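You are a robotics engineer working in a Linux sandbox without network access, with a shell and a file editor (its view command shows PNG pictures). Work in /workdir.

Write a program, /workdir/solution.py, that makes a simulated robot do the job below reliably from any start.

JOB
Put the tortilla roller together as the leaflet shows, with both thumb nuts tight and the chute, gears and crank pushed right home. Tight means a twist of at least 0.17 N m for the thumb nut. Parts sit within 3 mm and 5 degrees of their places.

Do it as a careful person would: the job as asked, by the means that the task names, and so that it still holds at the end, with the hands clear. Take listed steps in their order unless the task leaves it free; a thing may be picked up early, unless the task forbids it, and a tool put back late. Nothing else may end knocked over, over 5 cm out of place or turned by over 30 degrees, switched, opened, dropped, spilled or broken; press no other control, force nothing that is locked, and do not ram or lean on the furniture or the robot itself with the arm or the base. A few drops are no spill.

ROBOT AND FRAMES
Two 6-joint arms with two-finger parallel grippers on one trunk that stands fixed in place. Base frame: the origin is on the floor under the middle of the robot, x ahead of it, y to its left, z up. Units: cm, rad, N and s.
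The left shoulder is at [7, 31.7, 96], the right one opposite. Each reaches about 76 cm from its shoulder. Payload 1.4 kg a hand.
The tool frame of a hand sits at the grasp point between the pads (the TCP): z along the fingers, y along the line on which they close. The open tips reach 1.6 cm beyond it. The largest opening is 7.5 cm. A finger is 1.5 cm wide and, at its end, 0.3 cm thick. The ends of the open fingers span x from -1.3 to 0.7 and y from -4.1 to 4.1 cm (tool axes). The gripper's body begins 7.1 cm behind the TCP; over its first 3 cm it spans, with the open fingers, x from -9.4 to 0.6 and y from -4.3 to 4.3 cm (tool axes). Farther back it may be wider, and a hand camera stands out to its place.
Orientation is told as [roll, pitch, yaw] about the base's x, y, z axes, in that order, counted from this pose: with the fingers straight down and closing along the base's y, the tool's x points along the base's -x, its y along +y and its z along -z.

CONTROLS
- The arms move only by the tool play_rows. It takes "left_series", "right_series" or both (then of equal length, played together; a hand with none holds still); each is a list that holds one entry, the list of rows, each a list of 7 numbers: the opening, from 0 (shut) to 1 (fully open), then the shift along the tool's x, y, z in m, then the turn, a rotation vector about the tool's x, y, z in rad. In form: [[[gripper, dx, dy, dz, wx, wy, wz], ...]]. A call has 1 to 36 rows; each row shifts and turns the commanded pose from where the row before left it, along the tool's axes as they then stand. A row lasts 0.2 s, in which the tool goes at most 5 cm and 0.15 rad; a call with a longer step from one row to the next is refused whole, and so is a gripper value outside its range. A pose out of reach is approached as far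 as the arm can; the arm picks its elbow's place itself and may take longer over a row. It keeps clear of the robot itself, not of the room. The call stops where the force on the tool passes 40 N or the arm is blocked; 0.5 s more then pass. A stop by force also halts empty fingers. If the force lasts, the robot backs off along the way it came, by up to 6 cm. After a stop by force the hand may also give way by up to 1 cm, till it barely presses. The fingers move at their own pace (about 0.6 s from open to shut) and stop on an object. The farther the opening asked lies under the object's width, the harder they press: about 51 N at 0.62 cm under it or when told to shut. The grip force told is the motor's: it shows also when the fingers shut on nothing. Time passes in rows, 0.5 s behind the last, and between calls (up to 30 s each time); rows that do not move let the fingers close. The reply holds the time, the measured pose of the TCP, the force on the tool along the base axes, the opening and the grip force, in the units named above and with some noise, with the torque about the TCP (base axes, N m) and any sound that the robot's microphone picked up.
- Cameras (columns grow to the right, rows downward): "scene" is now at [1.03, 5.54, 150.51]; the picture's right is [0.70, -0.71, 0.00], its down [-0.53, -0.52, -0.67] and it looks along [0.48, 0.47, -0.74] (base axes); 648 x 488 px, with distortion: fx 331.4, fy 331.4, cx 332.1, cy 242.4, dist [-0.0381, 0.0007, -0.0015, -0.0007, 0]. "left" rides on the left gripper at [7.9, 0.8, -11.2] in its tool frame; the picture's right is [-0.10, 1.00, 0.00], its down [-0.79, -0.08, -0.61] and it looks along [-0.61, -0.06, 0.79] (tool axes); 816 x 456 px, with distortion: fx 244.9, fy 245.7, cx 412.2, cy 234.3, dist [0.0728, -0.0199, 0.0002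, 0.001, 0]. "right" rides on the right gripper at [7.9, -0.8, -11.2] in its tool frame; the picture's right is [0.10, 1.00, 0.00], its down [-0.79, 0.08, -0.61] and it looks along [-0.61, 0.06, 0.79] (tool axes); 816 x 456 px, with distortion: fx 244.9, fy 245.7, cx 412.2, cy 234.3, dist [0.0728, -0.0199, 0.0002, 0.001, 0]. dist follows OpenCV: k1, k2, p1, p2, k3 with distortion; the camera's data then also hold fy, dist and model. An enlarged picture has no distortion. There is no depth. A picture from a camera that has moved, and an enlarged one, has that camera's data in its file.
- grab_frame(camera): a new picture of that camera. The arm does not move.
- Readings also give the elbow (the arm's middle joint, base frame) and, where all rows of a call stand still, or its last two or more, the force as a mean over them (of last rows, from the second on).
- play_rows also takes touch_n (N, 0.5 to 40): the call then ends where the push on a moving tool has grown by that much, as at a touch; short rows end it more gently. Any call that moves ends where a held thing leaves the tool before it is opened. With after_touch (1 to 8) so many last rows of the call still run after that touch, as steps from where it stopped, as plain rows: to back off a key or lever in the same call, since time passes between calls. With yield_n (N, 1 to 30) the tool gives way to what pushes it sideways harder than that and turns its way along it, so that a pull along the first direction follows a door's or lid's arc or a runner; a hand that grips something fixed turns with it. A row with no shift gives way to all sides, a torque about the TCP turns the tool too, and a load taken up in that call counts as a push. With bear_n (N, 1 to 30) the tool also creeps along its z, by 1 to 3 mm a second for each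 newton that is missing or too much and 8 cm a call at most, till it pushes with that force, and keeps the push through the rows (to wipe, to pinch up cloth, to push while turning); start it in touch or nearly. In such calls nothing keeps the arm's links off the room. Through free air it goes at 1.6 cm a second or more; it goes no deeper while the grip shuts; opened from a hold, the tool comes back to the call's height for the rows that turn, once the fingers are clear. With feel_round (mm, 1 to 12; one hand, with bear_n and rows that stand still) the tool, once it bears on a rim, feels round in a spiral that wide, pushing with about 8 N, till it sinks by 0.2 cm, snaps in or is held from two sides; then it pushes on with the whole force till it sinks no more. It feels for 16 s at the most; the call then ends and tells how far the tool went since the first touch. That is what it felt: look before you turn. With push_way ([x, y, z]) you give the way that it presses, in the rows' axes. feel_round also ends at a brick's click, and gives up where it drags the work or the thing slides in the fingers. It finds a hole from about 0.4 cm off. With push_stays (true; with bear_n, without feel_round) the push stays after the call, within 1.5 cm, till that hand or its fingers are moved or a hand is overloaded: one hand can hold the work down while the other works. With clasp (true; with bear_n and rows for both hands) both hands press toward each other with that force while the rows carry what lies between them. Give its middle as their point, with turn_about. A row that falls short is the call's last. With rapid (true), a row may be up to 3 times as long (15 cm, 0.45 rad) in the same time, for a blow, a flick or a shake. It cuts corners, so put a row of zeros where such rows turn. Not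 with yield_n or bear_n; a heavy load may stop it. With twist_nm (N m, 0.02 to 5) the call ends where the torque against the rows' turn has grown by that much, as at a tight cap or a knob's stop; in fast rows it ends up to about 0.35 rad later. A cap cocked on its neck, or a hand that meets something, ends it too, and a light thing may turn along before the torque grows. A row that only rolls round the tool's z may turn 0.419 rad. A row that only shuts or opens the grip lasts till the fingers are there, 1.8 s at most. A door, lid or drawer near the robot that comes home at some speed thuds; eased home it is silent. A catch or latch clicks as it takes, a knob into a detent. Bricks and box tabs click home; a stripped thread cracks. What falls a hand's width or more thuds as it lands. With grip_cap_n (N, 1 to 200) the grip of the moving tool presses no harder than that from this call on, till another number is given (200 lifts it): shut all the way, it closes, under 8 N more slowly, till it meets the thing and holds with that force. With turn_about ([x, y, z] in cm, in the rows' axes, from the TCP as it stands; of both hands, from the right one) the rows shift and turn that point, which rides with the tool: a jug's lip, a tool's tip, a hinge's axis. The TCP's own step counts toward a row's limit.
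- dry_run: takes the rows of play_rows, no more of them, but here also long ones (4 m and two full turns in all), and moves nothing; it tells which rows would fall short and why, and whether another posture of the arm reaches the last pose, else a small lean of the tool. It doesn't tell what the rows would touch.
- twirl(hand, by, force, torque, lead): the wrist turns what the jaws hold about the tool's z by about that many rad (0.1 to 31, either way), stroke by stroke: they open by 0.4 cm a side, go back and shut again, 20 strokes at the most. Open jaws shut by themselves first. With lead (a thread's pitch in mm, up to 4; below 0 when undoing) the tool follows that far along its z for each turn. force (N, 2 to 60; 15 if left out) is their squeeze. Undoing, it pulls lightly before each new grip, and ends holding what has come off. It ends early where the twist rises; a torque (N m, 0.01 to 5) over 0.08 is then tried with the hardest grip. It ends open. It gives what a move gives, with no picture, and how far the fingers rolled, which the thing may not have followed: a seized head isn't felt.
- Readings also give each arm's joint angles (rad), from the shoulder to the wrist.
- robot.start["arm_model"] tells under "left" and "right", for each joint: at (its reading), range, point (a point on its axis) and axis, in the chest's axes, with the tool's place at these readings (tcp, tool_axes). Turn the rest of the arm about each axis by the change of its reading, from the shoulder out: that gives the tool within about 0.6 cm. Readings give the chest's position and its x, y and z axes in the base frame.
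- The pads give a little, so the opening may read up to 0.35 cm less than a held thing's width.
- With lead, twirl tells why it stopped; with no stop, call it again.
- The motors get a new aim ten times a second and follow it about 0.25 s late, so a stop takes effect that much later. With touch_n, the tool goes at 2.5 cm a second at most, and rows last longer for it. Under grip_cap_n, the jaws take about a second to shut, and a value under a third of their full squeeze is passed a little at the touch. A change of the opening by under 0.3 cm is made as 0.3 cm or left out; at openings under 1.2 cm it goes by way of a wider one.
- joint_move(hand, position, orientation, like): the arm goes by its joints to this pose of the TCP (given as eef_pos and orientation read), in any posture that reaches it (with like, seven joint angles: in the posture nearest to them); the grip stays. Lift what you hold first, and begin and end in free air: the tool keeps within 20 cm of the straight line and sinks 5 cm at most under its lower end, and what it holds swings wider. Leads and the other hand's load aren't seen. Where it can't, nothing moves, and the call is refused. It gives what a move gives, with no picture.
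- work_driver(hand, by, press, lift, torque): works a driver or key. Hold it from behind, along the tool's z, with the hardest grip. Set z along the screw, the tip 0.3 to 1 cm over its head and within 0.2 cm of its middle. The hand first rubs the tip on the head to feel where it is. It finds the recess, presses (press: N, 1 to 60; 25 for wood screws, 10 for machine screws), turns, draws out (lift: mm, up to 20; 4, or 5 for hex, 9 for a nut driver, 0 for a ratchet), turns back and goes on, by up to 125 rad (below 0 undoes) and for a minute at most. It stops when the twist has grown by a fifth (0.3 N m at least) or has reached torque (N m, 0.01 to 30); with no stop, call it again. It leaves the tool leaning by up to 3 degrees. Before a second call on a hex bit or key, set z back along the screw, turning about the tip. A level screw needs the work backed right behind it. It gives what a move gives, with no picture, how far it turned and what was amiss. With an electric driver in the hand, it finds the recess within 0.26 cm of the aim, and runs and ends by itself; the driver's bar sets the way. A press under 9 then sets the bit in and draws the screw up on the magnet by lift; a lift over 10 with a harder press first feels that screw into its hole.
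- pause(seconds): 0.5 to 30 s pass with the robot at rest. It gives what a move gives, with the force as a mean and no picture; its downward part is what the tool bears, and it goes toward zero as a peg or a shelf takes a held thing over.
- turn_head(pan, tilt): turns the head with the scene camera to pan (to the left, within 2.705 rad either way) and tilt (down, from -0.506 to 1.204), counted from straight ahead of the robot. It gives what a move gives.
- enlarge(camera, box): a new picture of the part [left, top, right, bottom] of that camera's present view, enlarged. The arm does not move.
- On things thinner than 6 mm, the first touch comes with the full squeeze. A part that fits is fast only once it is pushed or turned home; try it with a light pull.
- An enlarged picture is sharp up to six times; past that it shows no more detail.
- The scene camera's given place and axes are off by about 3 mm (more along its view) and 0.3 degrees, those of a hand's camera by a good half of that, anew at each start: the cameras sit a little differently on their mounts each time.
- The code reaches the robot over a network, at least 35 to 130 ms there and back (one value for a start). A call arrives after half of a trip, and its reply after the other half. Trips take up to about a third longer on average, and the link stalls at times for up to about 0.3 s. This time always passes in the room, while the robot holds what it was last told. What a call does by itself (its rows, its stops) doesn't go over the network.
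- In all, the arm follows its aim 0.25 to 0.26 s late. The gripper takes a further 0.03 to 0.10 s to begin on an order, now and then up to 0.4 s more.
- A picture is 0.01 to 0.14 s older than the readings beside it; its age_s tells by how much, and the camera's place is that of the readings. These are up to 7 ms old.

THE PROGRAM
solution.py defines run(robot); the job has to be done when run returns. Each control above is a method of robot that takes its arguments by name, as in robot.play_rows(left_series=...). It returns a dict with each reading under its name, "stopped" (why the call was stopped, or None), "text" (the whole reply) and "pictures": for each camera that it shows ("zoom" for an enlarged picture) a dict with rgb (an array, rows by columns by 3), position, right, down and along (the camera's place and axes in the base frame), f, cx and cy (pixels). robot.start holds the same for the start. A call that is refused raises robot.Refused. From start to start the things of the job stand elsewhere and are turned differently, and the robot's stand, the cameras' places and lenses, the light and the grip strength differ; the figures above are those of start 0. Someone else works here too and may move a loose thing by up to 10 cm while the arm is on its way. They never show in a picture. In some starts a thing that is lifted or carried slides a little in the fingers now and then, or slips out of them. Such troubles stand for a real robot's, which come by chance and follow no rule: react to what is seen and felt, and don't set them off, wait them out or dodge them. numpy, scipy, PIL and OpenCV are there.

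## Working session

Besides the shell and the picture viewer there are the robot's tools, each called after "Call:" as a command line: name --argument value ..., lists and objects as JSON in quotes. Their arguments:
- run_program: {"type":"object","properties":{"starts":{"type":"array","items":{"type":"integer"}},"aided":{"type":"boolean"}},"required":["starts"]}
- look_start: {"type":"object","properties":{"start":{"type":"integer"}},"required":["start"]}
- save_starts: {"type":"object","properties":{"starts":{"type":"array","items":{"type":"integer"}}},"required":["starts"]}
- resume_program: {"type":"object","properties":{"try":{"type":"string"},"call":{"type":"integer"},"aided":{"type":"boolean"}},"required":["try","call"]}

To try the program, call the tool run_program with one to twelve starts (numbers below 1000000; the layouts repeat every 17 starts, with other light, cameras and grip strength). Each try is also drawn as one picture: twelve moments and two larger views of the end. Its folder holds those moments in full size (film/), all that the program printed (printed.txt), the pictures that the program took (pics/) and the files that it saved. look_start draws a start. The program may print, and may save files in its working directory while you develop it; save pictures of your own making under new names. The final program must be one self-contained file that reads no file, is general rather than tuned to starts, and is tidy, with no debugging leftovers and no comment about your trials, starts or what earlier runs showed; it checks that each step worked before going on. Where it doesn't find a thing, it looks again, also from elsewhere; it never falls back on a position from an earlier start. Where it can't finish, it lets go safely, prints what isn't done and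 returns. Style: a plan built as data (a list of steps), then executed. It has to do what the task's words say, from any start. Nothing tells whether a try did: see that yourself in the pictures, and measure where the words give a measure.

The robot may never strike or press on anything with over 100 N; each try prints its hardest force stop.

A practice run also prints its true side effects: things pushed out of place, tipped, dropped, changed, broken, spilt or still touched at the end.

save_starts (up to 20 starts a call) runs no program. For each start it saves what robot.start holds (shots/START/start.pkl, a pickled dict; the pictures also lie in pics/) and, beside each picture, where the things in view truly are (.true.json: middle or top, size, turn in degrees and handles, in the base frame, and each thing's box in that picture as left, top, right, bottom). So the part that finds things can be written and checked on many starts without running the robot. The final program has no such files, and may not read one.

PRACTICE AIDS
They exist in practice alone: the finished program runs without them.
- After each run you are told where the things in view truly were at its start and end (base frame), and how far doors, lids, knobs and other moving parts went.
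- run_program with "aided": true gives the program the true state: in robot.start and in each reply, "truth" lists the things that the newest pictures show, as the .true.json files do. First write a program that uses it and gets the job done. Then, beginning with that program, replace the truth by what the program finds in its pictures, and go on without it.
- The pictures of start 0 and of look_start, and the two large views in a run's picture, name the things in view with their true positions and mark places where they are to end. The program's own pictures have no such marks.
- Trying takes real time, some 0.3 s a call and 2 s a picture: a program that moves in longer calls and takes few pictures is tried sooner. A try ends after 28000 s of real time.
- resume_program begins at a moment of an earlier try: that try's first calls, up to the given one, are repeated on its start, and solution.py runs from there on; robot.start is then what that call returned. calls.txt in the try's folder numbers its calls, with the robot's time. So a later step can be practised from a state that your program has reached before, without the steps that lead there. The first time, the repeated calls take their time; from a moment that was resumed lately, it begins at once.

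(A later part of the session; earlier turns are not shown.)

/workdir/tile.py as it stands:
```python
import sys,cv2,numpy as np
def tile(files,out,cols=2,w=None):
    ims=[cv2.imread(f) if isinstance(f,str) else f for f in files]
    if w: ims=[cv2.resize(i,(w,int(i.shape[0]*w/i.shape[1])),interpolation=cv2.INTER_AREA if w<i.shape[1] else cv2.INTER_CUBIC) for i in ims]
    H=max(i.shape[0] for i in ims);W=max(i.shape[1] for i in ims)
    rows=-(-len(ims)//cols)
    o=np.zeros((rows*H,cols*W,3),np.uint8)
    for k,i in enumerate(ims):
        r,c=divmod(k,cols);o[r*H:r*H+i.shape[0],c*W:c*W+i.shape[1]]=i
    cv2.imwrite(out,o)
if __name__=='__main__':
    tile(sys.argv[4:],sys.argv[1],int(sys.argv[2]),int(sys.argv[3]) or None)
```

```bash
cd /workdir; cat src/k_steps.py src/z_main.py
```

```text
# ---------------------------------------------------------------- the ways in: poses to pass, and how to seat the part

def chute_entries(goal):
    return [Entry([goal @ shift(0, y, z) for y, z in ((-13.9, 1.7), (-13.4, 1.7), (-12.4, 1.7), (-5.4, 1.5), (-5.4, 0))])]


def roller_entries(goal):
    return [Entry([shift(z=z) @ goal for z in (4.35, *np.linspace(2.65, drop, 5))], 1.5 * drop) for drop in np.arange(6) * 0.3]


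def bar_entries(goal):
    return [Entry([shift(z=z) @ goal for z in (3.5, 2.5, 1.6, 0)])]


def nut_entries(goal):
    return [Entry([shift(z=z) @ goal for z in (2.5, 1.5, 0.65)])]


def gear_entries(goal):
    return [Entry([goal @ shift(-out) for out in (3.4, 2.3, 1.4, short)], cost) for short, cost in ((0, 0), (0.45, 1.5), (0.85, 2.5), (1.1, 4))]


def crank_entries(goal):
    return [Entry([goal @ M @ shift(out) for out in (3.8, 2.6, 1.7, short)], short + 1 - (goal @ M)[2, 2])
            for short in (0, 0.5, 1.0) for M in spins(X, 4)]


def hopper_entries(goal):
    return [Entry([shift(z=z) @ goal for z in (4.5, 2.4, 1.5, 0)])]


def seat_chute(carry, poses, way):
    if not carry.offer(poses[1], poses[2], carry.room.frame[:3, 0]):
        return False
    for pose in poses[3:]:
        carry.lead(pose, 12)
    carry.measure()
    return carry.short_of(poses[-1], way) < 1 and carry.short_of(poses[-1], -Z) < 0.6


def seat_roller(carry, poses, way):
    carry.arm.home_in(carry.tool_for(poses[1]), 0.1, pace=0.5)
    for _ in range(2):
        carry.lead(poses[-1])
        carry.measure()
        ends = moved(carry.pose, (WALL_X * X, -WALL_X * X))[:, 2]
        if ends.max() < min(poses[-1][2, 3] + 0.6, TABLE + WALL_TOP + 0.1):
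            return True
    return False


def seat_firmly(carry, poses, way):
    """Offers the part to its opening and feeds it on along the way, with a wiggle where it catches."""
    if not carry.offer(poses[1], poses[2]):
        return False
    for wiggle in (0, 0.06, -0.06):
        end = shift(*way * 0.1) @ turn(way, wiggle, poses[-1][:3, 3]) @ poses[-1]
        carry.lead(end, 9)
        carry.measure()
        if carry.short_of(poses[-1], way) < 0.3:
            return True
    return False


def seat_nut(carry, poses, way):
    """Sets the nut on the tip of its stud and gives it a first turn, pressing lightly."""
    arm = carry.arm
    if not carry.offer(poses[1], poses[2]):
        return False
    start = [turn(Z, -0.1 * k, carry.pose[:3, 3]) @ shift(z=-0.03 * min(k, 4)) @ arm.pose for k in range(1, 9)]
    angles = angles_for(arm.side, np.array(start))
    free = (arm.slack(angles) > 0.03) & (clearance(arm, angles, arm.opening, carry.room.obstacles(arm, [carry.part])) > 0.05)
    if free[0]:
        arm.play(start[:np.cumprod(free).sum()])
    return True


# ---------------------------------------------------------------- the steps

def home_of(room, slot, pose=None):
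    """The slot's place, turned as the given pose is about the axis that the part may turn on."""
    home = room.frame @ shift(*slot.place)
    if pose is None:
        return home
    if slot.kind.axle is None and slot.shaft is None:
        return min(home @ slot.kind.alike, key=lambda M: norm(gap(M, pose)[3:]))
    axle = Z if slot.kind is NUT else X
    if (home[:3, :3] @ axle) @ (pose[:3, :3] @ axle) < 0 and slot.kind is GEAR:
        home = home @ turn(Z, np.pi)
    return home @ turn(axle, turn_of(inverse(home) @ pose) @ axle)


def gauge(room, slot):
    """How far from home the part in this slot sits, as the scene camera sees it with the arms parked."""
    part, out = room.part_in(slot), room.frame[:3, :3] @ slot.out
    home = home_of(room, slot, part.pose)
    park(room)
    view = register(room, 0.2, part.corners(1.0))
    if view is None:
        raise Trouble('the frame is not made out')
    view.blocked_by = room.sights([part]) + [(FRAME, room.frame)]

    def best(poses, spin):
        shifts = 0.05 + 0.15 * np.abs(slot.out) + 0.08 * X
        doubt = leeway(home, shifts, (spin, 0.006, 0.006), room.frame)
        return best_of(Fit(part.kind.shape, pose, [view], doubt, pivot=pose[:3, 3], most=500) for pose in poses)

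    turns = {CRANK: np.arange(-6, 7) * 0.2, GEAR: np.arange(-1, 2) * TOOTH / 3}.get(part.kind, [0])
    believed = shift(*out * ((part.pose - home)[:3, 3] @ out)) @ home
    spin = 0.08 if part.kind is CRANK else 0.03 if slot.shaft else 0.006
    home = home_of(room, slot, best([believed @ turn(X, angle) for angle in turns], spin).pose)
    fit = best([shift(*out * far) @ home for far in np.arange(0, slot.loose + 1, 0.45)], spin)
    far = float((fit.pose - home)[:3, 3] @ out)
    if fit.match < 0.45 or far > slot.loose:
        part.slot, part.tumbled = None, True
        raise Trouble(f'the {part.kind.name} is not in its place')
    part.pose = shift(*out * far * (far > 0.3)) @ home_of(room, slot, fit.pose)
    return far


def read_square(room, slot, attempt):
    """Looks closely at the square end of the roller that takes this slot's part. Returns how far it is turned."""
    axle, side = home_of(room, slot.shaft), np.sign(slot.place[0])
    wanted = room.frame[:3, :3] @ unit((side * (0.85, 0.5, 0.7)[attempt % 3], -0.35, (0.45, 0.75, 0.6)[attempt % 3]))
    target = moved(axle, side * 9.8 * X)
    arm = look_from(room, target, lambda ways: -5 * ways @ wanted)
    sight(room, arm)
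    view = close_up(room, arm, target + corners((-2, -2, -1), (2, 2, 1)), [room.part_in(slot.shaft)])
    stub = axle if side < 0 else axle @ shift(RIGHT_END - LEFT_END) @ turn(Z, np.pi)
    doubt = leeway(axle, (0.15, 0.06, 0.06), (0.12, 0.004, 0.004), axle)
    fit = best_of(Fit(STUB, stub @ turn(X, k * np.pi / 12), [view], doubt) for k in range(6))
    if fit.match < 0.5:
        raise Trouble('the end of the roller is not made out')
    across = fit.pose[:3, 1] @ axle[:3, :3]
    return np.arctan2(across[2], across[1])


def read_hole(room, part):
    """Looks at the gear's face and finds how its square hole is turned."""
    for steep in (0.75, 0.55, 0.9):
        arm = look_from(room, part.centre, lambda ways: 5 * np.abs(np.abs(ways @ part.pose[:3, 0]) - steep))
        view = refit(room, arm, part)
        poses, scores = part.pose @ np.array(spins(X, 28)[:7]), []
        for pose in poses:
            outline = Outline(GEAR.shape, pose, view, 4000)
            hole = np.linalg.norm(outline.points[:, 1:], axis=1) < 0.8
            scores.append(outline.support()[hole].sum() / (hole.sum() + 3))
        if max(scores) > max(0.35, 1.15 * sorted(scores)[-2]):
            part.pose = poses[np.argmax(scores)]
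            return
    raise Trouble('the hole of the gear is not made out')


def choose_part(room, slot):
    """The loose part of the slot's kind that is easiest to take."""
    def price(part):
        grip = min(pick_costs(room, arm, part, part.pose).min() for arm in room.hands)
        return min(grip, 20) + 0.05 * norm(part.centre - home_of(room, slot)[:3, 3])

    parts = [part for part in room.parts if part.kind is slot.kind and part.slot is None and part.pose is not None]
    if not parts:
        raise Trouble(f'no {slot.kind.name} is to be seen')
    return min(parts, key=price)


def take(room, planner):
    """Lifts the planner's part and returns the carry; or drags it to where it is easier to take, and returns None."""
    hold = hover(room, planner)
    pinch(room, planner.part, hold)
    if hold.drag is None:
        lift(room.carry)
    else:
        drag(room.carry, hold.drag)
        survey(room)
    return room.carry


CHUTE_WAY = [box((-7.1, -14.5, 0), (7.1, -9.5, 9)), box((-7.1, -23, 2.4), (7.1, -9.5, 9))]


def clear_the_way(room):
    """Sets aside the parts that lie where the chute has to pass."""
    way = placed(CHUTE_WAY, room.frame)
    for part in room.parts * 2:
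        movable = len(part.kind.grips) and part.kind is not CHUTE and part.pose is not None
        if movable and Obstacles(way).distance(moved(part.pose, part.kind.skin), 1.0).min() < 0:
            planner = Planner(room, part, keep_free=way)
            if take(room, planner):
                put_down(room.carry, planner.entry(room.carry, rest_first=True))


def put_in(room, slot):
    """Fetches a part and seats it in the slot, setting it down on the way where it needs another grip."""
    part, way, misses = choose_part(room, slot), -room.frame[:3, :3] @ slot.out, 0
    for _ in range(10):
        if room.carry is None:
            goal = home_of(room, slot) @ turn(X, read_square(room, slot, misses) if slot.shaft else 0)
            if part.kind is GEAR:
                read_hole(room, part)
            planner, misses_here = Planner(room, part, slot.entries(goal)), 0
            if not take(room, planner):
                part = choose_part(room, slot)
                continue
        carry = room.carry
        entry = planner.entry(carry, rest_first=misses_here == 2)
        if not entry.final:
            put_down(carry, entry)
            continue
        carry.bring(entry.poses[0])
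        carry.align(entry.poses[0], 0.25)
        if slot.seat(carry, entry.poses, way):
            carry.let_go()
            part.slot = slot.name
            gauge(room, slot)
            return
        misses, misses_here = misses + 1, misses_here + 1
        for pose in entry.poses[1::-1]:
            carry.arm.glide(carry.tool_for(pose), 0.6)
    raise Trouble(f'the {part.kind.name} does not go in')


def reach_to_push(room, part, tools, opening, way, far):
    """Takes the fingertips just short of the part with the best of these tool poses. Returns the arm and that pose."""
    stages = np.stack([shift(*way * share) @ tools for share in (-2, -0.7, far / 2, far)], 1)
    around = room.obstacles(None, [other for other in room.parts if other is part or other.kind in (PLAIN, FORMING)])
    offers = []
    for arm in room.hands:
        angles, prices = strain(arm, stages)
        gaps = clearance(arm, angles[:, :2], opening, room.obstacles(None)), clearance(arm, angles[:, 2:], opening, around)
        prices = prices + squeeze(gaps[0].min(1)) + squeeze(gaps[1].min(1))
        offers.append((prices.min(), arm, prices.argmin()))
    price, arm, best = min(offers, key=lambda offer: offer[0])
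    if not np.isfinite(price):
        raise Trouble(f'no hand can push the {part.kind.name}')
    arm.asked = opening
    arm.grip(opening)
    go_to(room, arm, stages[best, 0])
    sight(room, arm)
    arm.home_in(stages[best, 1])
    return arm, tools[best]


def push_chute(room, part, way, far):
    """Pushes on the chute's slope with the shut fingertips, which slip on a little once it is home."""
    azimuths = heading(room.frame) + np.arange(60, 121, 15) * DEG
    tools = tools_at(moved(part.pose, (0, -5.5, 0.95)), azimuths, np.arange(35, 61, 5) * DEG, [0], np.array([0.6, 0, FINGER_END]))
    arm, tool = reach_to_push(room, part, tools, 0, way, far + 1.3)
    arm.glide(shift(*way * 0.5) @ tool, 0.4)
    arm.glide(shift(*way * (far + 1.3) - Z * (0.15 + 0.04 * far)) @ tool, 0.4, touch_n=15)
    arm.glide(shift(z=0.5) @ arm.pose @ shift(z=-3), 0.6)


def push_hub(room, part, way, far):
    """Pushes a gear or the crank along its shaft with a fingertip on either side of the hole."""
    face = part.pose[:3, 3] - way * (0.8 if part.kind is GEAR else 2.2)
    downs = [rotation(way * tilt * DEG) @ -Z for tilt in range(-70, 71, 5)]
    tools = np.array([rigid(np.array([way, np.cross(z, way), z]).T, face) @ turn(Y, lean * DEG) @ shift(-0.6, 0, -1.45)
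                      for z in downs for lean in (15, 25, 35, 45)])
    arm, tool = reach_to_push(room, part, tools, 1.4, way, far)
    arm.bear(way, 8, 12)
    arm.bear(way, 1, 4)
    arm.glide(shift(*-way * 2) @ arm.pose, 0.6)


def push_home(room, slot):
    part, way = room.part_in(slot), -room.frame[:3, :3] @ slot.out
    for _ in range(3):
        far = max((home_of(room, slot) - part.pose)[:3, 3] @ way, 0)
        (push_chute if part.kind is CHUTE else push_hub)(room, part, way, far)
        part.pose = shift(*way * far) @ part.pose
        if gauge(room, slot) < 0.17:
            return
    raise Trouble(f'the {part.kind.name} does not go home')


NUT_OPENING, TIGHT = 3.4, 0.42


def best_stroke(room, nut):
    """The arm and the tool poses for the longest clockwise stroke round the nut's axis."""
    point, obstacles, offers = moved(nut.pose, (0, 0, 1.25)), room.obstacles(None, [nut]), []
    for arm, lean, roll in itertools.product(room.hands, np.arange(0, 56, 5) * DEG, (0, np.pi)):
        azimuths = np.arctan2(point[1] - 30 * arm.side, point[0] - 6) + np.arange(180, -180, -5) * DEG
        tools = tools_at(point, azimuths, [lean], [roll], np.array([-0.1, 0, 1.1]))
        angles = angles_for(arm.side, tools)
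        free = arm.slack(angles) > 0.08
        if free.any():
            free[free] = clearance(arm, angles[free], NUT_OPENING, obstacles) > 0.15
            run_ = max(np.split(np.arange(len(free)), np.flatnonzero(~free)), key=len)[1:]
            offers.append((len(run_) - 6 * lean, arm, tools[run_]))
    worth, arm, tools = max(offers, key=lambda offer: offer[0], default=(0, None, None))
    if worth < 4:
        raise Trouble('no hand can turn the nut')
    return arm, tools


def nut_height(room, arm, nut, seat):
    sight(room, arm)
    view = close_up(room, arm, nut.corners(1.0), [nut])
    doubt = leeway(seat, (0.05, 0.05, 0.2), (0.01, 0.01, 0.06))
    fit = best_of(Fit(NUT.shape, nut.pose @ phase, [view], doubt) for phase in phases(NUT))
    if fit.match < 0.45:
        nut.slot, nut.tumbled = None, True
        raise Trouble('the nut is not on its stud')
    return np.clip(fit.pose[2, 3] - seat[2, 3], 0, 1)


def tighten(room, slot):
    """Runs the nut down stroke by stroke; where it resists, twists it on little by little and measures the torque."""
    nut, seat = room.part_in(slot), home_of(room, slot)
    arm, tools = best_stroke(room, nut)
    first, sweep = shift(z=seat[2, 3] - nut.pose[2, 3]) @ tools[0], (len(tools) - 1) * 5 * DEG
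    high, resists, tight = nut.pose[2, 3] - seat[2, 3], False, False

    def tool_at(angle):
        return turn(Z, -angle, seat[:3, 3]) @ shift(z=high) @ first

    def twist():
        return arm.told('wrist_torque')[2] + np.cross((arm.pose - seat)[:3, 3] / 100, arm.force)[2]

    def stroke(start, end, opening, pace, **options):
        angles = start + (end - start) * np.array([0, 0, *eased(int(abs(end - start) / pace) + 3)])
        return arm.play([tool_at(angle) for angle in angles], [opening] * len(angles), rapid=True, **options)

    arm.asked = NUT_OPENING
    go_to(room, arm, shift(z=2.5) @ tool_at(0))
    for count in range(int(12 * 2 * np.pi / sweep)):
        if count % 5 == 0:
            high = nut_height(room, arm, nut, seat)
        arm.home_in(tool_at(0), 0.3)
        before = arm.pose
        if resists:
            arm.grip(0)
            for _ in range(min(int(sweep / 0.06), 9)):
                arm.play([turn(Z, -0.06, seat[:3, 3]) @ arm.pose])
                if tight := twist() > TIGHT:
                    break
            resists = twist() > TIGHT / 2
        else:
            resists = stroke(0, sweep, 0, 0.16 if high < 0.12 else 0.28, twist_nm=0.7 * TIGHT) or twist() > 0.7 * TIGHT
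        if tight or abs(arm.opening - 2.25) > 0.4:
            break
        turned = np.clip(wrap(-turn_of(arm.pose @ inverse(before))[2] - sweep / 2) + sweep / 2, 0, sweep)
        high = max(high - 0.1 * turned / (2 * np.pi), 0)
        nut.pose = shift(z=high) @ seat
        stroke(turned, 0, NUT_OPENING, 0.33)
    arm.grip(NUT_OPENING)
    arm.glide(shift(z=2.5) @ arm.pose, 0.6)
    if gauge(room, slot) > 0.25 or not tight:
        raise Trouble('the nut is not tight')


# ---------------------------------------------------------------- the plan
# A slot gives a part's place in the machine's axes, the way out of it, how far out the part may sit once it is
# let go, the ways in, how to seat the part, and the roller whose square end it goes on.

Slot = collections.namedtuple('Slot', 'name kind place out loose entries seat shaft', defaults=[None])
Step = collections.namedtuple('Step', 'title action slot', defaults=[None])

BASE = Slot('base', CHUTE, (0, -1.1, BASE_TOP), -Y, 6.6, chute_entries, seat_chute)
REAR = Slot('rear', PLAIN, (0, AXLE_Y, AXLE_HEIGHT), Z, 0.4, roller_entries, seat_roller)
FRONT = Slot('front', FORMING, (0, -AXLE_Y, AXLE_HEIGHT), Z, 0.4, roller_entries, seat_roller)
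LEFT_WALL = Slot('left wall', BAR, (-STUD_X, 0, 10.2), Z, 0.4, bar_entries, seat_firmly)
RIGHT_WALL = Slot('right wall', BAR, (STUD_X, 0, 10.2), Z, 0.4, bar_entries, seat_firmly)
LEFT_STUD = Slot('left stud', NUT, (-STUD_X, 0, 12.2), Z, 1.1, nut_entries, seat_nut)
RIGHT_STUD = Slot('right stud', NUT, (STUD_X, 0, 12.2), Z, 1.1, nut_entries, seat_nut)
REAR_SQUARE = Slot('rear square', GEAR, (-9.45, AXLE_Y, AXLE_HEIGHT), -X, 1.7, gear_entries, seat_firmly, REAR)
FRONT_SQUARE = Slot('front square', GEAR, (-9.45, -AXLE_Y, AXLE_HEIGHT), -X, 1.7, gear_entries, seat_firmly, FRONT)
RIGHT_SQUARE = Slot('right square', CRANK, (8.62, -AXLE_Y, AXLE_HEIGHT), X, 1.9, crank_entries, seat_firmly, FRONT)
RODS = Slot('rods', HOPPER, (0, 0, 9.2), Z, 0.3, hopper_entries, seat_firmly)

PLAN = [
    Step('find the frame', locate_frame),
    Step('find the parts', survey),
    Step('learn where the hands truly are', calibrate_arms),
    Step('clear the way for the chute', clear_the_way),
    Step('set the chute on the base', put_in, BASE),
    Step('push the chute home', push_home, BASE),
    Step('lay the plain roller in the rear slots', put_in, REAR),
    Step('lay the forming roller in the front slots', put_in, FRONT),
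    Step('put a bearing bar on the left wall', put_in, LEFT_WALL),
    Step('put a bearing bar on the right wall', put_in, RIGHT_WALL),
    Step('start a thumb nut on the left stud', put_in, LEFT_STUD),
    Step('tighten the left thumb nut', tighten, LEFT_STUD),
    Step('start a thumb nut on the right stud', put_in, RIGHT_STUD),
    Step('tighten the right thumb nut', tighten, RIGHT_STUD),
    Step('put a gear on the plain roller', put_in, REAR_SQUARE),
    Step('push the rear gear home', push_home, REAR_SQUARE),
    Step('put a gear on the forming roller', put_in, FRONT_SQUARE),
    Step('push the front gear home', push_home, FRONT_SQUARE),
    Step('put the crank on the forming roller', put_in, RIGHT_SQUARE),
    Step('push the crank home', push_home, RIGHT_SQUARE),
    Step('set the hopper on the rods', put_in, RODS),
]
MOST_SETBACKS = 4


def free_the_hands(room):
    """Sets down whatever is still held, and parks the arms."""
    carry = room.carry
    if carry is not None and carry.arm.opening > 0.1:
        put_down(carry, Planner(room, carry.part).entry(carry, rest_first=True))
    elif carry is not None:
        carry.let_go()
    park(room)


def is_done(room, step):
    return step.title in room.done and (step.slot is None or room.part_in(step.slot) is not None)


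def attempt(room, step, after_setback):
    if after_setback and room.hands:
        free_the_hands(room)
        survey(room)
    if step.slot is None:
        step.action(room)
    else:
        room.done -= {other.title for other in PLAN[PLAN.index(step):] if other.slot is step.slot}
        step.action(room, step.slot)
    room.done.add(step.title)


def work(room, refused):
    setbacks, failed = collections.Counter(), False
    while step := next((step for step in PLAN if not is_done(room, step)), None):
        try:
            attempt(room, step, failed)
            failed = False
        except (Trouble, refused) as trouble:
            print(f'Setback at "{step.title}": {trouble}.')
            setbacks[step.title] += 1
            failed = True
            if setbacks[step.title] > MOST_SETBACKS:
                return


def run(robot):
    room = Room(Link(robot))
    work(room, robot.Refused)
    try:
        free_the_hands(room)
    except (Trouble, robot.Refused) as trouble:
        print(f'The hands are not clear: {trouble}.')
    undone = [step.title for step in PLAN if not is_done(room, step)]
    print('Not done: ' + '; '.join(undone) + '.' if undone else 'The tortilla roller is put together.')
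```

```bash
cd /workdir; cat src/j_find.py; cat dev/off.py dev/t18.py
```

```text
# ---------------------------------------------------------------- finding things

TABLE_LOW, TABLE_HIGH = np.array([-46.0, -25.0]), np.array([47.0, 32.0])
TABLE_SPOTS = level(np.stack(np.meshgrid(*map(np.arange, TABLE_LOW, TABLE_HIGH, (3, 3))), -1).reshape(-1, 2), 1)
MAP_LOW, MAP_HIGH, MAP_SCALE = TABLE_LOW - 4, TABLE_HIGH + (9, 4), 12
HIDING_SPOTS = np.array([(x, y, 0) for y in (14, -10) for x in (0, -24, 24)])
SEARCH_ORDER = [(LEAFLET,), (BOARD,), (CHUTE,), (HOPPER,), (PLAIN, FORMING), (CRANK,), (BAR,), (GEAR,), (NUT,)]
CONVINCING = {BOARD: 0.3, NUT: 0.68, GEAR: 0.5}
TABLE_RIM = [box((-60, -40, 0), (-46, 60, 0.01)), box((47, -40, 0), (48, 60, 0.01)), box((-60, -40, 0), (60, -24.6, 0.01))]
PARKS = np.array([(swing, *folded, 0, 0) for swing in np.arange(-4, 5) * 0.3
                  for folded in ((-0.66, 2.0, 1.4), (-0.4, 1.95, 1.42), (-0.1, 1.7, 1.4), (0.24, 1.26, 1.14))])


def find_frame(view):
    """The frame's pose, tried at each of the largest green patches, or None."""
    green = cv2.dilate((view.paint('green') > 0.5).astype(np.uint8), np.ones((5, 5), np.uint8))
    _, _, patches, middles = cv2.connectedComponentsWithStats(green)
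    fits = []
    for k in np.argsort(-patches[1:, 4])[:3] + 1:
        spot = view.on_plane(middles[k], TABLE + 5)
        for yaw in np.arctan2(spot[1], spot[0]) + np.arange(-150, -29, 10) * DEG:
            guess = shift(spot[0], spot[1], TABLE) @ turn(Z, yaw)
            fits.append(Fit(FRAME, guess, [view], leeway(guess, (4, 4, 0.1), (0.002, 0.002, 0.08)), most=250))
    best = max(fits, key=lambda fit: fit.match * min(fit.count, 200), default=None)
    return best.pose if best and best.match > 0.35 and best.count > 60 else None


def register(room, doubt=0.6, more=np.zeros((0, 3))):
    """Corrects the scene camera's pose by what it sees of the frame. Returns the view, or None."""
    view = room.scene(np.vstack([moved(room.frame, corners((-11, -10, 0), (11, 10, 14))), more]))
    fit = Fit(FRAME, room.frame, [view], leeway(room.frame, doubt, np.array([0.01, 0.01, 0.035]) * doubt), most=1200)
    if fit.match < 0.55 or fit.count < 200:
        return None
    room.head.correct(room.frame @ inverse(fit.pose))
    view.pose = room.frame @ inverse(fit.pose) @ view.pose
    return view


def locate_frame(room):
    """Finds the frame in the scene camera's picture; if it doesn't show, folds the arms away and looks around."""
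    head = room.head
    for bearing in (None, 0, 0.8, -0.8, 0.4, -0.4):
        if bearing is not None:
            for arm in room.arms:
                arm.home = PARKS[17]
            park(room)
            head.face(np.array([55 * np.cos(bearing), 55 * np.sin(bearing), TABLE]))
        head.lens.balls = room.arm_balls()
        room.frame = find_frame(head.lens)
        if room.frame is not None:
            room.frame[:3] = (shift(*room.frame[:2, 3], TABLE) @ turn(Z, heading(room.frame)))[:3]
            head.face(room.frame[:3, 3])
            clear_the_view(room, np.ones(len(TABLE_SPOTS), bool))
            if register(room):
                return
            room.frame = None
    raise Trouble('the frame is nowhere to be seen')


def hidden_by(room, arm, angles, spots):
    eye = room.head.lens.pose[:3, 3]
    centres, radii = arm.silhouette(angles, arm.opening)
    return behind_balls(spots - eye, centres - eye, radii + 1.5)


def clear_the_view(room, unseen):
    """Parks each arm where it hides the least of the table's spots that haven't been seen."""
    spots = moved(room.frame, TABLE_SPOTS)
    weights = np.where(unseen, 1, 0.03) * np.where(TABLE_SPOTS[:, 1] < 20, 1, 0.2)
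    for arm in room.arms:
        free = PARKS[clearance(arm, PARKS, WIDEST, room.obstacles(arm), far=5) > 4]
        prices = [weights[hidden_by(room, arm, angles, spots)].sum() + norm(angles - PARKS[17]) for angles in free]
        if len(free):
            arm.home = free[np.argmin(prices)]
            park(room, next(other for other in room.arms if other is not arm))
    return unseen & np.any([hidden_by(room, arm, arm.angles, spots) for arm in room.arms], axis=0)


def table_map(room, tiles):
    """Views from one place, joined into one that looks straight down on the table with the machine's axes."""
    eye = tiles[0].pose[:3, 3]
    nadir = moved(inverse(room.frame), eye)
    lens = {'f': MAP_SCALE * nadir[2], 'cx': (nadir[0] - MAP_LOW[0]) * MAP_SCALE, 'cy': (MAP_HIGH[1] - nadir[1]) * MAP_SCALE}
    columns, rows = np.meshgrid(*map(np.arange, (MAP_HIGH - MAP_LOW) * MAP_SCALE))
    points = moved(room.frame, np.stack([MAP_LOW[0] + columns / MAP_SCALE, MAP_HIGH[1] - rows / MAP_SCALE, 0 * rows], -1))
    total, weight = 0, 1e-6
    for tile in tiles:
        pixels = np.clip(tile.project(points), -9, 9999).astype(np.float32)
        inside = np.clip(np.minimum(pixels, tile.size - 1 - pixels).min(-1, keepdims=True), 0, 30)
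        total, weight = total + inside * cv2.remap(tile.rgb, pixels, None, cv2.INTER_CUBIC), weight + inside
    return View({'rgb': np.uint8(total / weight), **lens}, rigid(room.frame[:3, :3] * [1, -1, -1], eye))


def map_from_head(room):
    register(room)
    xs, ys = np.linspace(MAP_LOW[0], MAP_HIGH[0], 4), np.linspace(MAP_LOW[1], MAP_HIGH[1], 3)
    view = table_map(room, [room.head.look(moved(room.frame, corners((x0 - 1, y0 - 1, 0), (x1 + 1, y1 + 1, 0))))
                            for x0, x1 in zip(xs, xs[1:]) for y0, y1 in zip(ys, ys[1:])])
    view.balls = room.arm_balls()
    return view


def map_from_hand(room, spot):
    """A map of the table round this spot, as a hand's camera sees it from as steeply above as it gets."""
    arm = look_from(room, moved(room.frame, spot), lambda ways: -8 * ways[:, 2], (30, 36))
    sight(room, arm)
    view = table_map(room, [arm.look(moved(room.frame, spot + corners((-18, -18, 0), (18, 18, 0))))])
    view.balls = np.zeros((0, 3)), np.zeros(0)
    return view


def footprint(view, solids):
    """The pixels that these solids cover."""
    mask = np.zeros(view.size[::-1], np.uint8)
    for solid in solids:
        cv2.fillConvexPoly(mask, cv2.convexHull(np.int32(np.round(view.project(skin([solid], 50 if not solid[2] else 2))))), 1)
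    return mask


def unexplained(room, view):
    """The pixels of the map that show something, but not the robot, the table's rim or a thing whose place is known."""
    known = [solid for part in room.parts if part.pose is not None and part.kind is not BOARD for solid in part.solids]
    arms = [rod(r, -r, r, at=shift(*c)) for c, r in zip(*view.balls) if r > 1.5]
    taken = footprint(view, known + arms + placed(FRAME_SOLIDS + TABLE_RIM, room.frame) + ROBOT_SOLIDS[:1])
    return 1 - cv2.dilate(taken | ~view.rgb.any(2), np.ones((5, 5), np.uint8))


def lying(kind, rests):
    """The unlike ways in which a thing can lie: each of its rests at close enough headings."""
    for rest in rests:
        same = 2 if kind.axle is not None else sum((rest @ M @ inverse(rest))[2, 2] > 0.99 for M in kind.alike)
        on_end = kind.axle is not None and abs(rest[2, :3] @ kind.axle) > 0.9
        half = 0.01 if on_end else 0.55 if kind is LEAFLET else np.pi / same
        for yaw in np.arange(-half, half, min(1.1 / min(kind.size, 16), 0.26)):
            yield turn(Z, yaw) @ rest


def candidates(room, view, kind, rests, free):
    """The places on the map where the kind's outline meets the most edges and encloses its colour, best first."""
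    shape, edges = (GEAR_BLANK, view.stencil('gold', 0.7 * MAP_SCALE)) if kind is GEAR else (kind.shape, view)
    step, cell = (2 if kind.size < 3 else 3 if kind.size < 10 else 4), 16
    span, border = cell * MAP_SCALE // step + 1, 60 * MAP_SCALE // step
    free, colour = (cv2.resize(np.float32(image), None, fx=1 / step, fy=1 / step, interpolation=cv2.INTER_AREA)
                    for image in (free, cv2.blur(view.paint(kind.colour), (7, 7))))
    maps = [np.pad(edges.edge_maps(step, paint)[:, 1:-1, 1:-1] * free, ((0, 0), (border,) * 2, (border,) * 2)) for paint in shape.paints]
    colour, found = np.pad(colour, border), []

    def windows(pixels):
        cells = np.floor((np.clip(pixels, -500, view.size + 500) + 0.5) / step).astype(int) + border - span // 2
        return [(slice(row, row + span), slice(column, column + span)) for column, row in cells]

    spots = [(x, 20) for x in (-8, 8)] if kind is LEAFLET else [(x, y) for x in range(-40, 41, cell) for y in range(-17, 16, cell)]
    for x, y in spots:
        for pose in lying(kind, rests):
            pose = room.frame @ shift(x, y) @ pose
            outline = Outline(shape, pose, view.unbounded(), 200)
            if len(outline.points) < 10:
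                continue
            score = np.mean([maps[paint][way][window] for paint, way, window in zip(outline.painted, outline.ways, windows(outline.pixels))], 0)
            score *= 0.2 + np.mean([colour[window] for window in windows(view.project(moved(pose, kind.core)))], 0)
            centre = moved(pose, kind.middle)
            for _ in range(2):
                row, column = np.unravel_index(score.argmax(), score.shape)
                there = view.on_plane(view.project(centre) + (np.array([column, row]) - span // 2) * step, centre[2])
                found.append((score[row, column], shift(*there - centre) @ pose))
                cv2.circle(score, (int(column), int(row)), 2 * MAP_SCALE // step, 0, -1)
    chosen = []
    for score, pose in sorted(found, key=lambda entry: -entry[0])[:200]:
        if sum(norm(moved(pose, kind.middle) - moved(other, kind.middle)) < 1.5 for _, other in chosen) < 3:
            chosen.append((score, pose))
    return chosen[:15]


def set_down(room, view, kind, pose):
    """The pose that looks the same in the view, with the thing resting on the board or on the table."""
    centre = moved(pose, kind.middle)
    height = centre[2] - moved(pose, kind.skin)[:, 2].min() + room.ground(centre)
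    return shift(*view.on_plane(view.project(centre), height) - centre) @ pose


def sightings(room, view, kind, rests):
    """Fits of the kind on the map with how well each convinces, best first."""
    free, found = unexplained(room, view), []
    view.blocked_by = room.sights([room.board]) + [(FRAME, room.frame)]
    for score, pose in candidates(room, view, kind, rests, free):
        pose = set_down(room, view, kind, pose)
        fit = fit_lying(kind, pose, view, (0.4, 0.4, 0.01), 0.06, 280)
        columns, rows = np.clip(view.project(moved(fit.pose, kind.core)).astype(int), 0, view.size - 1).T
        colour = np.average(cv2.blur(view.paint(kind.colour), (7, 7))[rows, columns], weights=free[rows, columns] + 0.01)
        found.append((fit.match * (0.5 + 0.5 * colour) * (min(score / 0.12, 1) * min(0.1 + 2 * free[rows, columns].mean(), 1)) ** 0.5, fit))
    return sorted(found, key=lambda entry: -entry[0])


def look_for(room, view, kinds, leniency):
    """Gives the missing parts of these kinds, which look alike on the map, the places that convince."""
    missing = [part for part in room.parts if part.kind in kinds and part.pose is None]
    if not missing:
        return
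    kind, poses = kinds[0], []
    rests = kind.rests if kind in (CRANK, GEAR) or any(part.tumbled for part in missing) else kind.rests[:1]
    missed = [spot for part in missing for spot in part.missed_at]
    found = [(score * 0.85 ** sum(norm(moved(fit.pose, kind.middle) - spot) < 1 for spot in missed), fit.pose)
             for score, fit in sightings(room, view, kind, rests)]
    for score, pose in sorted(found, key=lambda entry: -entry[0]):
        apart = all(norm(moved(pose, kind.middle) - moved(other, kind.middle)) > 2.1 for other in poses)
        if score > leniency * CONVINCING.get(kind, 0.57) and apart and len(poses) < len(missing):
            poses.append(pose)
    if kind is PLAIN:
        def shade(pose):
            return np.median(view.smooth.sum(2)[footprint(view, [rod(1.7, -6, 6, at=pose @ ALONG_X)]) > 0])

        poses.sort(key=shade, reverse=True)
        if len(poses) == 1 and shade(poses[0]) < 1.07 * np.median(view.smooth.sum(2)):
            missing.reverse()
        poses = [right_way_round(part.kind, pose, view) for part, pose in zip(missing, poses)]
    for part, pose in zip(missing, poses):
        part.pose = pose


def search(room, view, leniency=1.0):
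    """Looks on this map for all that is missing. Tells whether all parts are found by now."""
    missing = [part for part in room.parts if part.pose is None and len(part.kind.grips)]
    for kinds in SEARCH_ORDER:
        look_for(room, view, kinds, leniency)
    for part in missing:
        if part.pose is None:
            part.tumbled = True
        else:
            part.pose = set_down(room, view, part.kind, part.pose)
    return all(part.pose is not None for part in missing)


def survey(room):
    """Finds all loose things. Where one doesn't show, looks again with the arms parked elsewhere, and then from the hands."""
    unseen = clear_the_view(room, np.ones(len(TABLE_SPOTS), bool))
    for part in room.parts:
        part.pose = part.pose if part.slot else None
    if search(room, map_from_head(room)) and room.board.pose is not None:
        return
    clear_the_view(room, unseen)
    if search(room, map_from_head(room), 0.9) or not room.hands:
        return
    for spot in HIDING_SPOTS:
        with contextlib.suppress(Trouble):
            if search(room, map_from_hand(room, spot), 1.1):
                return
from full import *
def snapload(run,k,t):
    f=min(glob.glob(f'/workdir/runs/{run:03d}_start{k}/snap_*.pkl'),key=lambda f:abs(float(f.split('_')[-1][:-4])-t))
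    room=pickle.load(open(f,'rb')); ROOM[0]=room; return room
def closest(room,arm,angles,opening,without=(),n=4,load=None):
    c,r=arm.balls(angles,opening); out=[]
    if load is not None: c=moved(links(arm.side,angles)[-1],load); r=np.zeros(len(c))
    groups={'robot':ROBOT_SOLIDS,'worktop':placed(WORKTOP,room.frame),'frame':placed(FRAME_SOLIDS,room.frame),**{f'{p.kind.name}{i}':p.solids for i,p in enumerate(room.parts) if p.pose is not None and p not in without},**{o.name:o.solids() for o in room.arms if o is not arm}}
    for g,s in groups.items():
        d=Obstacles(s).distance(c,9.)-r; k=d.argmin(); out.append((round(d[k],2),g,k,(HAND[k,:4].round(1).tolist() if k<len(HAND) and load is None else ''),moved(inverse(room.frame),c[k]).round(1).tolist()))
    for o in sorted(out)[:n]: print('   ',o)
from run import *
class C: pass
SL=[s.slot for s in PLAN if s.action is put_in]
def simulate(k,spin=(.4,1.1),room=None,verbose=False):
    room=room or surveyed(k); out=f'{k:2d}'; t0=time.process_time()
    room.hands=[a for a in room.arms if len(viewpoints(room,a,moved(room.frame,(0,0,7)),(32,40),6)[0])>3]
    for slot in SL:
        goal=home_of(room,slot)@turn(X,spin[slot.shaft is FRONT] if slot.shaft else 0)
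        try: p=choose_part(room,slot)
        except Trouble: out+=' ?'; continue
        out+=f' {slot.kind.name[:2]}:'
        for it in range(6):
            pl=Planner(room,p,slot.entries(goal)); h=pl.hold(room.hands)
            if h is None: out+='NONE'; break
            c=C(); c.arm=h.arm; c.held=inverse(h.grip); c.width=h.width; e=pl.entry(c) if h.drag is None else Entry(h.drag,0,False)
            if e is None: out+='NOENTRY'; break
            out+=f'{h.arm.name[0]}{h.cost:.0f}'+('' if e.final else '>' if h.drag is None else '~')
            if verbose: print(slot.name,rel(room,p.pose),h.arm.name,round(h.cost,1),round(h.width,1),(inverse(room.frame)@p.pose@h.same@h.grip)[:3,1:].T.round(2).tolist(),rel(room,e.poses[-1]))
            if e.final: break
            p.pose=e.poses[-1]
        p.pose=goal; p.slot=slot.name
    print(out,f'{time.process_time()-t0:.0f}s',flush=True)
if __name__=='__main__':
    for k in map(int,sys.argv[1:]): simulate(k,verbose=len(sys.argv)==2)
```

```bash
cd /workdir; echo '{"setbacks":1,"verb":0}' > dev/opt.json; cat dev/run.py; cat fits.sh; ls shots | head -30; for k in 0 3 5 6 9 11 12 13; do echo "--- $k"; grep -E '^(==|Setback)' runs/042_start$k/log.txt | awk '{printf "%s | ", substr($0,1,100)} END{print ""}' | sed 's/== //g; s/(call [0-9]*, //g; s/, real [0-9]*)//g' | cut -c1-900; done
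```

```text
"""dev harness: the real sources + logging"""
from lib import *
import lib, os, traceback
LOG=[]; N=[0]
_fit=Fit.__init__
def fit_logged(self,shape,guess,views,doubt,*a,**k):
    t=time.process_time(); _fit(self,shape,guess,views,doubt,*a,**k); t=time.process_time()-t
    if k.get('most',700)<300: return
    name=next((x.name.split()[0] for x in vars(lib).values() if isinstance(x,Kind) and x.shape is shape),'frame' if shape is FRAME else 'other')
    tw=doubt@self.state; N[0]+=1
    print(f'   fit#{N[0]} {name} m={self.match:.2f} w={self.weakest:.2f} n={self.count} d={tw[:3].round(2)} {(tw[3:]/DEG).round(1)} {t:.1f}s')
    os.makedirs('fits',exist_ok=True); cv2.imwrite(f'fits/{N[0]:03d}.jpg',draw(views[0],[(shape,self.pose)],txt=f'{N[0]} {name} {self.match:.2f}',most=900))
Fit.__init__=fit_logged
_learn=Arm.learn
def learn_logged(self,pose,spread,pivot):
    LOG.append(dict(arm=self.name,reading=self.reading,pose=pose,spread=spread,pivot=pivot,before=self.pose,opening=self.opening,t=self.link.readings['time'])); _learn(self,pose,spread,pivot)
Arm.learn=learn_logged
TIMES=[]; SPENT=collections.Counter(); _call=Link.call; VERB=[0]; CALLS=[0]
def call_logged(self,control,**a):
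    t=time.time(); t0=self.readings['time']; r=_call(self,control,**a); CALLS[0]+=1; SPENT[control]+=time.time()-t; SPENT['n_'+control]+=1; TIMES.append((control,time.time()-t,self.readings['time']-t0,list(r.get('pictures',{})),list(a)))
    if control not in('enlarge','grab_frame') and (VERB[0] or r['stopped']):
        h='right' if 'right_series' in a or a.get('hand')=='right' else 'left'
        print(f"   call{CALLS[0]} {h} {({k:v for k,v in a.items() if 'series' not in k and k!='push_way'})} p={r[h+'_eef_pos']} f={r[h+'_wrist_force']} tq={r[h+'_wrist_torque']} o={r[h+'_opening']} g={r[h+'_gripper_force']} {(r['stopped'] or '')[:(70 if 'feel_round' not in a else 400)]}",'')
    odd=[l for l in r['text'].split('\n') if not l.startswith(('time','left joints','right joints','left_','right_','chest','head','stopped')) and 'so far' not in l] if control not in('enlarge','grab_frame','turn_head') else []
    if odd: print('   NOTE',CALLS[0],odd)
    return r
Link.call=call_logged
KINDS={'tortilla chute':CHUTE,'plain roller':PLAIN,'forming roller':FORMING,'bearing bar':BAR,'roller gear':GEAR,'roller crank':CRANK,'dough hopper':HOPPER,'thumb nut':NUT}
def true_pose(t):
    k=KINDS[t['name']]; R=turn(Z,t['yaw']*DEG)@turn(X,(90 if k is CRANK else -t['tilt'])*DEG)
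    return shift(*t['centre'])@R@shift(*-k.middle)
def rel(room,M):
    A=inverse(room.frame)@M; return f'{A[:3,3].round(2)} {(turn_of(A)/DEG).round(1)}'
def snap(room,name='state'):
    """so that resume_program can go on from here"""
    link=room.link; robot=link.robot; link.robot=None; pickle.dump(room,open(f'{name}.pkl','wb')); link.robot=robot; print(f'== snap {name} after call {CALLS[0]}')
def unsnap(robot,run,name):
    room=pickle.load(open(glob.glob(f'/workdir/runs/{int(run):03d}_*/{name}.pkl')[0],'rb')); room.link.robot=robot; room.link.readings.update(robot.start)
    for a in room.arms: a.ways=getattr(a,'ways',np.zeros(6))
    for p in room.parts: p.kind=next(k for k in KINDS.values() if k.name==p.kind.name)
    return room
def photo(room,pts,name,least=.17):
    lens=View(room.link.call('grab_frame',camera='scene')['pictures']['scene'])
    p=room.link.call('enlarge',camera='scene',box=zoom_box(lens,pts,least))['pictures']['zoom']; cv2.imwrite(name+'.png',p['rgb'][:,:,::-1]); return View(p)
def guarded(f):
    def run(robot):
        try: f(robot)
        except Exception: traceback.print_exc(file=sys.stdout)
        pickle.dump(LOG,open('learn.pkl','wb'))
    return run
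import core0,json
def setup(robot,k=1,F=(54.87,7.56,-89.9)):
    room=Room(Link(robot)); room.frame=shift(*F[:2],74)@turn(Z,F[2]*DEG)
    room.parts=[Part(KINDS[t['name']],true_pose(t)) for t in json.load(open(f'/workdir/shots/{k}/pics/000_scene.true.json'))['things'] if t['name'] in KINDS]
    room.home={a.name:angles_for(a.side,core0.tool([24,30*a.side,101])) for a in room.arms}
    for a in room.arms: travel(room,a,room.home[a.name])
    room.head.face(room.frame[:3,3])
    v=room.scene(moved(room.frame,corners((-10,-10,0),(10,10,14)))); f=Fit(FRAME,room.frame,[v],leeway(room.frame,.4,.006)); room.head.correct(room.frame@inverse(f.pose))
    for a in room.arms:
        print(calibrate(room,a),a.errors[:14]); travel(room,a,room.home[a.name])
    snap(room,'cal'); return room
def chooser(room,part,entries):
    def choose(arms,near):
        def costs(a):
            c=pick_costs(room,a,part,part.pose)
            if near is not None: c+=8*np.linalg.norm((part.pose@part.kind.grips)[:,:3,:3]-near[:3,:3],axis=(1,2))
            return c
        t=time.process_time(); h=cheapest(best_hold(room,a,part,costs(a),entries) for a in arms)
        T=inverse(room.frame)@h.entry.poses[-1]@h.grip; print(f'hold {h.arm.name} cost={h.cost:.2f} z={T[:3,2].round(2)} y={T[:3,1].round(2)} p={T[:3,3].round(2)} pickz={(part.pose@h.grip)[:3,2].round(2)} {h.entry.notes} {time.process_time()-t:.1f}s'); return h
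    return choose
def truth(room,name,near=None):
    """true middle (base frame) of a thing in the newest pictures"""
    ts=[t for t in room.link.readings.get('truth',[]) if t['name']==name]
    return [(t['centre'],t['yaw'],t['tilt']) for t in ts]
def layout(k):
    """an offline room with the true places of layout k"""
    class R: start=pickle.load(open(f'/workdir/shots/{k}/start.pkl','rb'))
    room=Room(Link(R)); room.frame=pickle.load(open('/workdir/dev/frames.pkl','rb'))[k].copy(); room.frame[2,3]=74
    things={}
    for f in glob.glob(f'/workdir/shots/{k}/pics/*.true.json'):
        for t in json.load(open(f))['things']: things[t['name'],tuple(t['centre'])]=t
    room.things=list(things.values()); order=list(KINDS)
    room.parts=[Part(KINDS[t['name']],true_pose(t)) for t in sorted((t for t in room.things if t['name'] in KINDS),key=lambda t:order.index(t['name']))]
    for a in room.arms:
        room.link.readings[a.name+'_eef_pos']=[24,30*a.side,108]; room.link.readings[a.name+'_orientation']=[0,0,0]
    return room
def resight(room,a): 
    return sight(room,a)
def survey_data(k):
    room,v,tr=pickle.load(open(glob.glob(f'/workdir/runs/02[23]_start{k}/log.pkl')[0],'rb'))
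    w=View({'rgb':v.rgb,'f':v.focal[0],'cx':v.centre[0],'cy':v.centre[1]},v.pose); w.balls=v.balls
    room.truth=layout(k); return room,w
def surveyed(k):
    """offline room with the parts at their true places, plus the board and leaflet as found"""
    f=f'/workdir/dev/cache/{k}.pkl'; os.makedirs('/workdir/dev/cache',exist_ok=True); room=layout(k)
    if not os.path.exists(f):
        r,v=survey_data(k); room.parts,keep=[],room.parts; room.frame,F=r.frame,room.frame
        L=sightings(room,v,LEAFLET,LEAFLET.rests)[0][1].pose; B=sightings(room,v,BOARD,BOARD.rests)[0][1].pose; room.parts=keep; room.frame=F
        if k==0: B=shift(15.1,55.9,74)@turn(Z,-50*DEG)
        pickle.dump((L,B),open(f,'wb'))
    room.leaflet.pose,room.board.pose=pickle.load(open(f,'rb')); room.parts+=[room.leaflet,room.board]
    for p in room.parts:
        if p.kind is GEAR and p.pose[2,3]<75: p.pose=p.pose@turn(Y,np.pi/2)
        if p.kind in(PLAIN,FORMING): p.pose=shift(*p.pose[:3,3])@turn(Z,heading(p.pose))
    return room
#!/bin/bash
# fits.sh RUN[_K] cols width idx...
d=$(ls -d /workdir/runs/$(printf %03d $((10#${1%%_*})))_*$( [[ $1 == *_* ]] && echo "start${1##*_}") | head -1); c=$2; w=$3; shift 3; f=""
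for i in "$@"; do if [[ $i =~ ^[0-9]+$ ]]; then f="$f $d/fits/$(printf %03d $i).jpg"; else f="$f $d/$i"; fi; done
python /workdir/tile.py /workdir/pics/v.png $c $w $f
0
1
10
11
12
13
14
15
16
2
3
4
5
6
7
8
9
--- 0
find the frame t=0 | find the parts t=8 | learn where the hands truly are t=31 | clear the way for the chute t=76 | set the chute on the base t=76 | Setback at "set the chute on the base": the hand met something on its way to the chute. | set the chute on the base AFTER SETBACK t=95 | Setback at "set the chute on the base": the right arm finds no free way. | set the chute on the base AFTER SETBACK t=240 | Setback at "set the chute on the base": the right arm finds no free way. | set the chute on the base AFTER SETBACK t=240 | Setback at "set the chute on the base": the right arm finds no free way. | end t=240 | 
--- 3
find the frame t=0 | find the parts t=8 | learn where the hands truly are t=8 | clear the way for the chute t=60 | set the chute on the base t=82 | push the chute home t=120 | lay the plain roller in the rear slots t=140 | lay the forming roller in the front slots t=175 | put a bearing bar on the left wall t=208 | put a bearing bar on the right wall t=259 | start a thumb nut on the left stud t=289 | tighten the left thumb nut t=324 | start a thumb nut on the right stud t=459 | tighten the right thumb nut t=494 | Setback at "tighten the right thumb nut": the nut is not tight. | tighten the right thumb nut AFTER SETBACK t=620 | put a gear on the plain roller t=652 | Setback at "put a gear on the plain roller": the gear has slipped. | put a gear on the plain roller AFTER SETBACK t=684 | push the rear gear home t=802 | put a gear on the forming roller t=820 | push the front gear home t=865 |
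--- 5
find the frame t=0 | find the parts t=8 | learn where the hands truly are t=8 | clear the way for the chute t=61 | set the chute on the base t=84 | push the chute home t=119 | Setback at "push the chute home": no hand can push the chute. | push the chute home AFTER SETBACK t=119 | Setback at "push the chute home": no hand can push the chute. | push the chute home AFTER SETBACK t=119 | Setback at "push the chute home": no hand can push the chute. | push the chute home AFTER SETBACK t=119 | Setback at "push the chute home": no hand can push the chute. | end t=119 | 
--- 6
find the frame t=0 | find the parts t=8 | learn where the hands truly are t=8 | clear the way for the chute t=57 | set the chute on the base t=57 | Setback at "set the chute on the base": the chute is not where it was. | set the chute on the base AFTER SETBACK t=92 | Setback at "set the chute on the base": no chute is to be seen. | set the chute on the base AFTER SETBACK t=175 | Setback at "set the chute on the base": no chute is to be seen. | set the chute on the base AFTER SETBACK t=257 | Setback at "set the chute on the base": no chute is to be seen. | end t=338 | 
--- 9
find the frame t=0 | find the parts t=8 | learn where the hands truly are t=8 | clear the way for the chute t=60 | set the chute on the base t=110 | Setback at "set the chute on the base": the right arm was stopped: stopped in row 5 (right hand): th | set the chute on the base AFTER SETBACK t=132 | push the chute home t=228 | lay the plain roller in the rear slots t=250 | lay the forming roller in the front slots t=288 | Setback at "lay the forming roller in the front slots": the left arm was stopped: stopped in row 5 ( | lay the forming roller in the front slots AFTER SETBACK t=303 | put a bearing bar on the left wall t=362 | put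 a bearing bar on the right wall t=396 | start a thumb nut on the left stud t=441 | tighten the left thumb nut t=480 | Setback at "tighten the left thumb nut": the nut is not tight. | tighten the left thumb nut AFTER SETBACK t=502 | Setback at "tighten the left 
--- 11
find the frame t=0 | find the parts t=8 | learn where the hands truly are t=8 | clear the way for the chute t=58 | set the chute on the base t=58 | Setback at "set the chute on the base": the chute is not where it was. | set the chute on the base AFTER SETBACK t=95 | Setback at "set the chute on the base": no chute is to be seen. | set the chute on the base AFTER SETBACK t=176 | Setback at "set the chute on the base": no chute is to be seen. | set the chute on the base AFTER SETBACK t=256 | Setback at "set the chute on the base": no chute is to be seen. | end t=332 | 
--- 12
find the frame t=0 | find the parts t=6 | learn where the hands truly are t=6 | clear the way for the chute t=59 | set the chute on the base t=59 | Setback at "set the chute on the base": the left arm finds no free way. | set the chute on the base AFTER SETBACK t=101 | Setback at "set the chute on the base": the left arm finds no free way. | set the chute on the base AFTER SETBACK t=101 | Setback at "set the chute on the base": the left arm finds no free way. | set the chute on the base AFTER SETBACK t=101 | Setback at "set the chute on the base": the left arm finds no free way. | end t=101 | 
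--- 13
find the frame t=0 | find the parts t=7 | learn where the hands truly are t=7 | clear the way for the chute t=58 | set the chute on the base t=78 | push the chute home t=116 | lay the plain roller in the rear slots t=136 | lay the forming roller in the front slots t=245 | put a bearing bar on the left wall t=275 | put a bearing bar on the right wall t=337 | Setback at "put a bearing bar on the right wall": the bar has slipped. | put a bearing bar on the right wall AFTER SETBACK t=413 | start a thumb nut on the left stud t=466 | Setback at "start a thumb nut on the left stud": the nut does not go in. | start a thumb nut on the left stud AFTER SETBACK t=1013 | Setback at "start a thumb nut on the left stud": the nut does not go in. | start a thumb nut on the left stud AFTER SETBACK t=1584 | Setback at "start a thumb nut on the left stud": the nut does not go in. | start a thumb nut on the 
```

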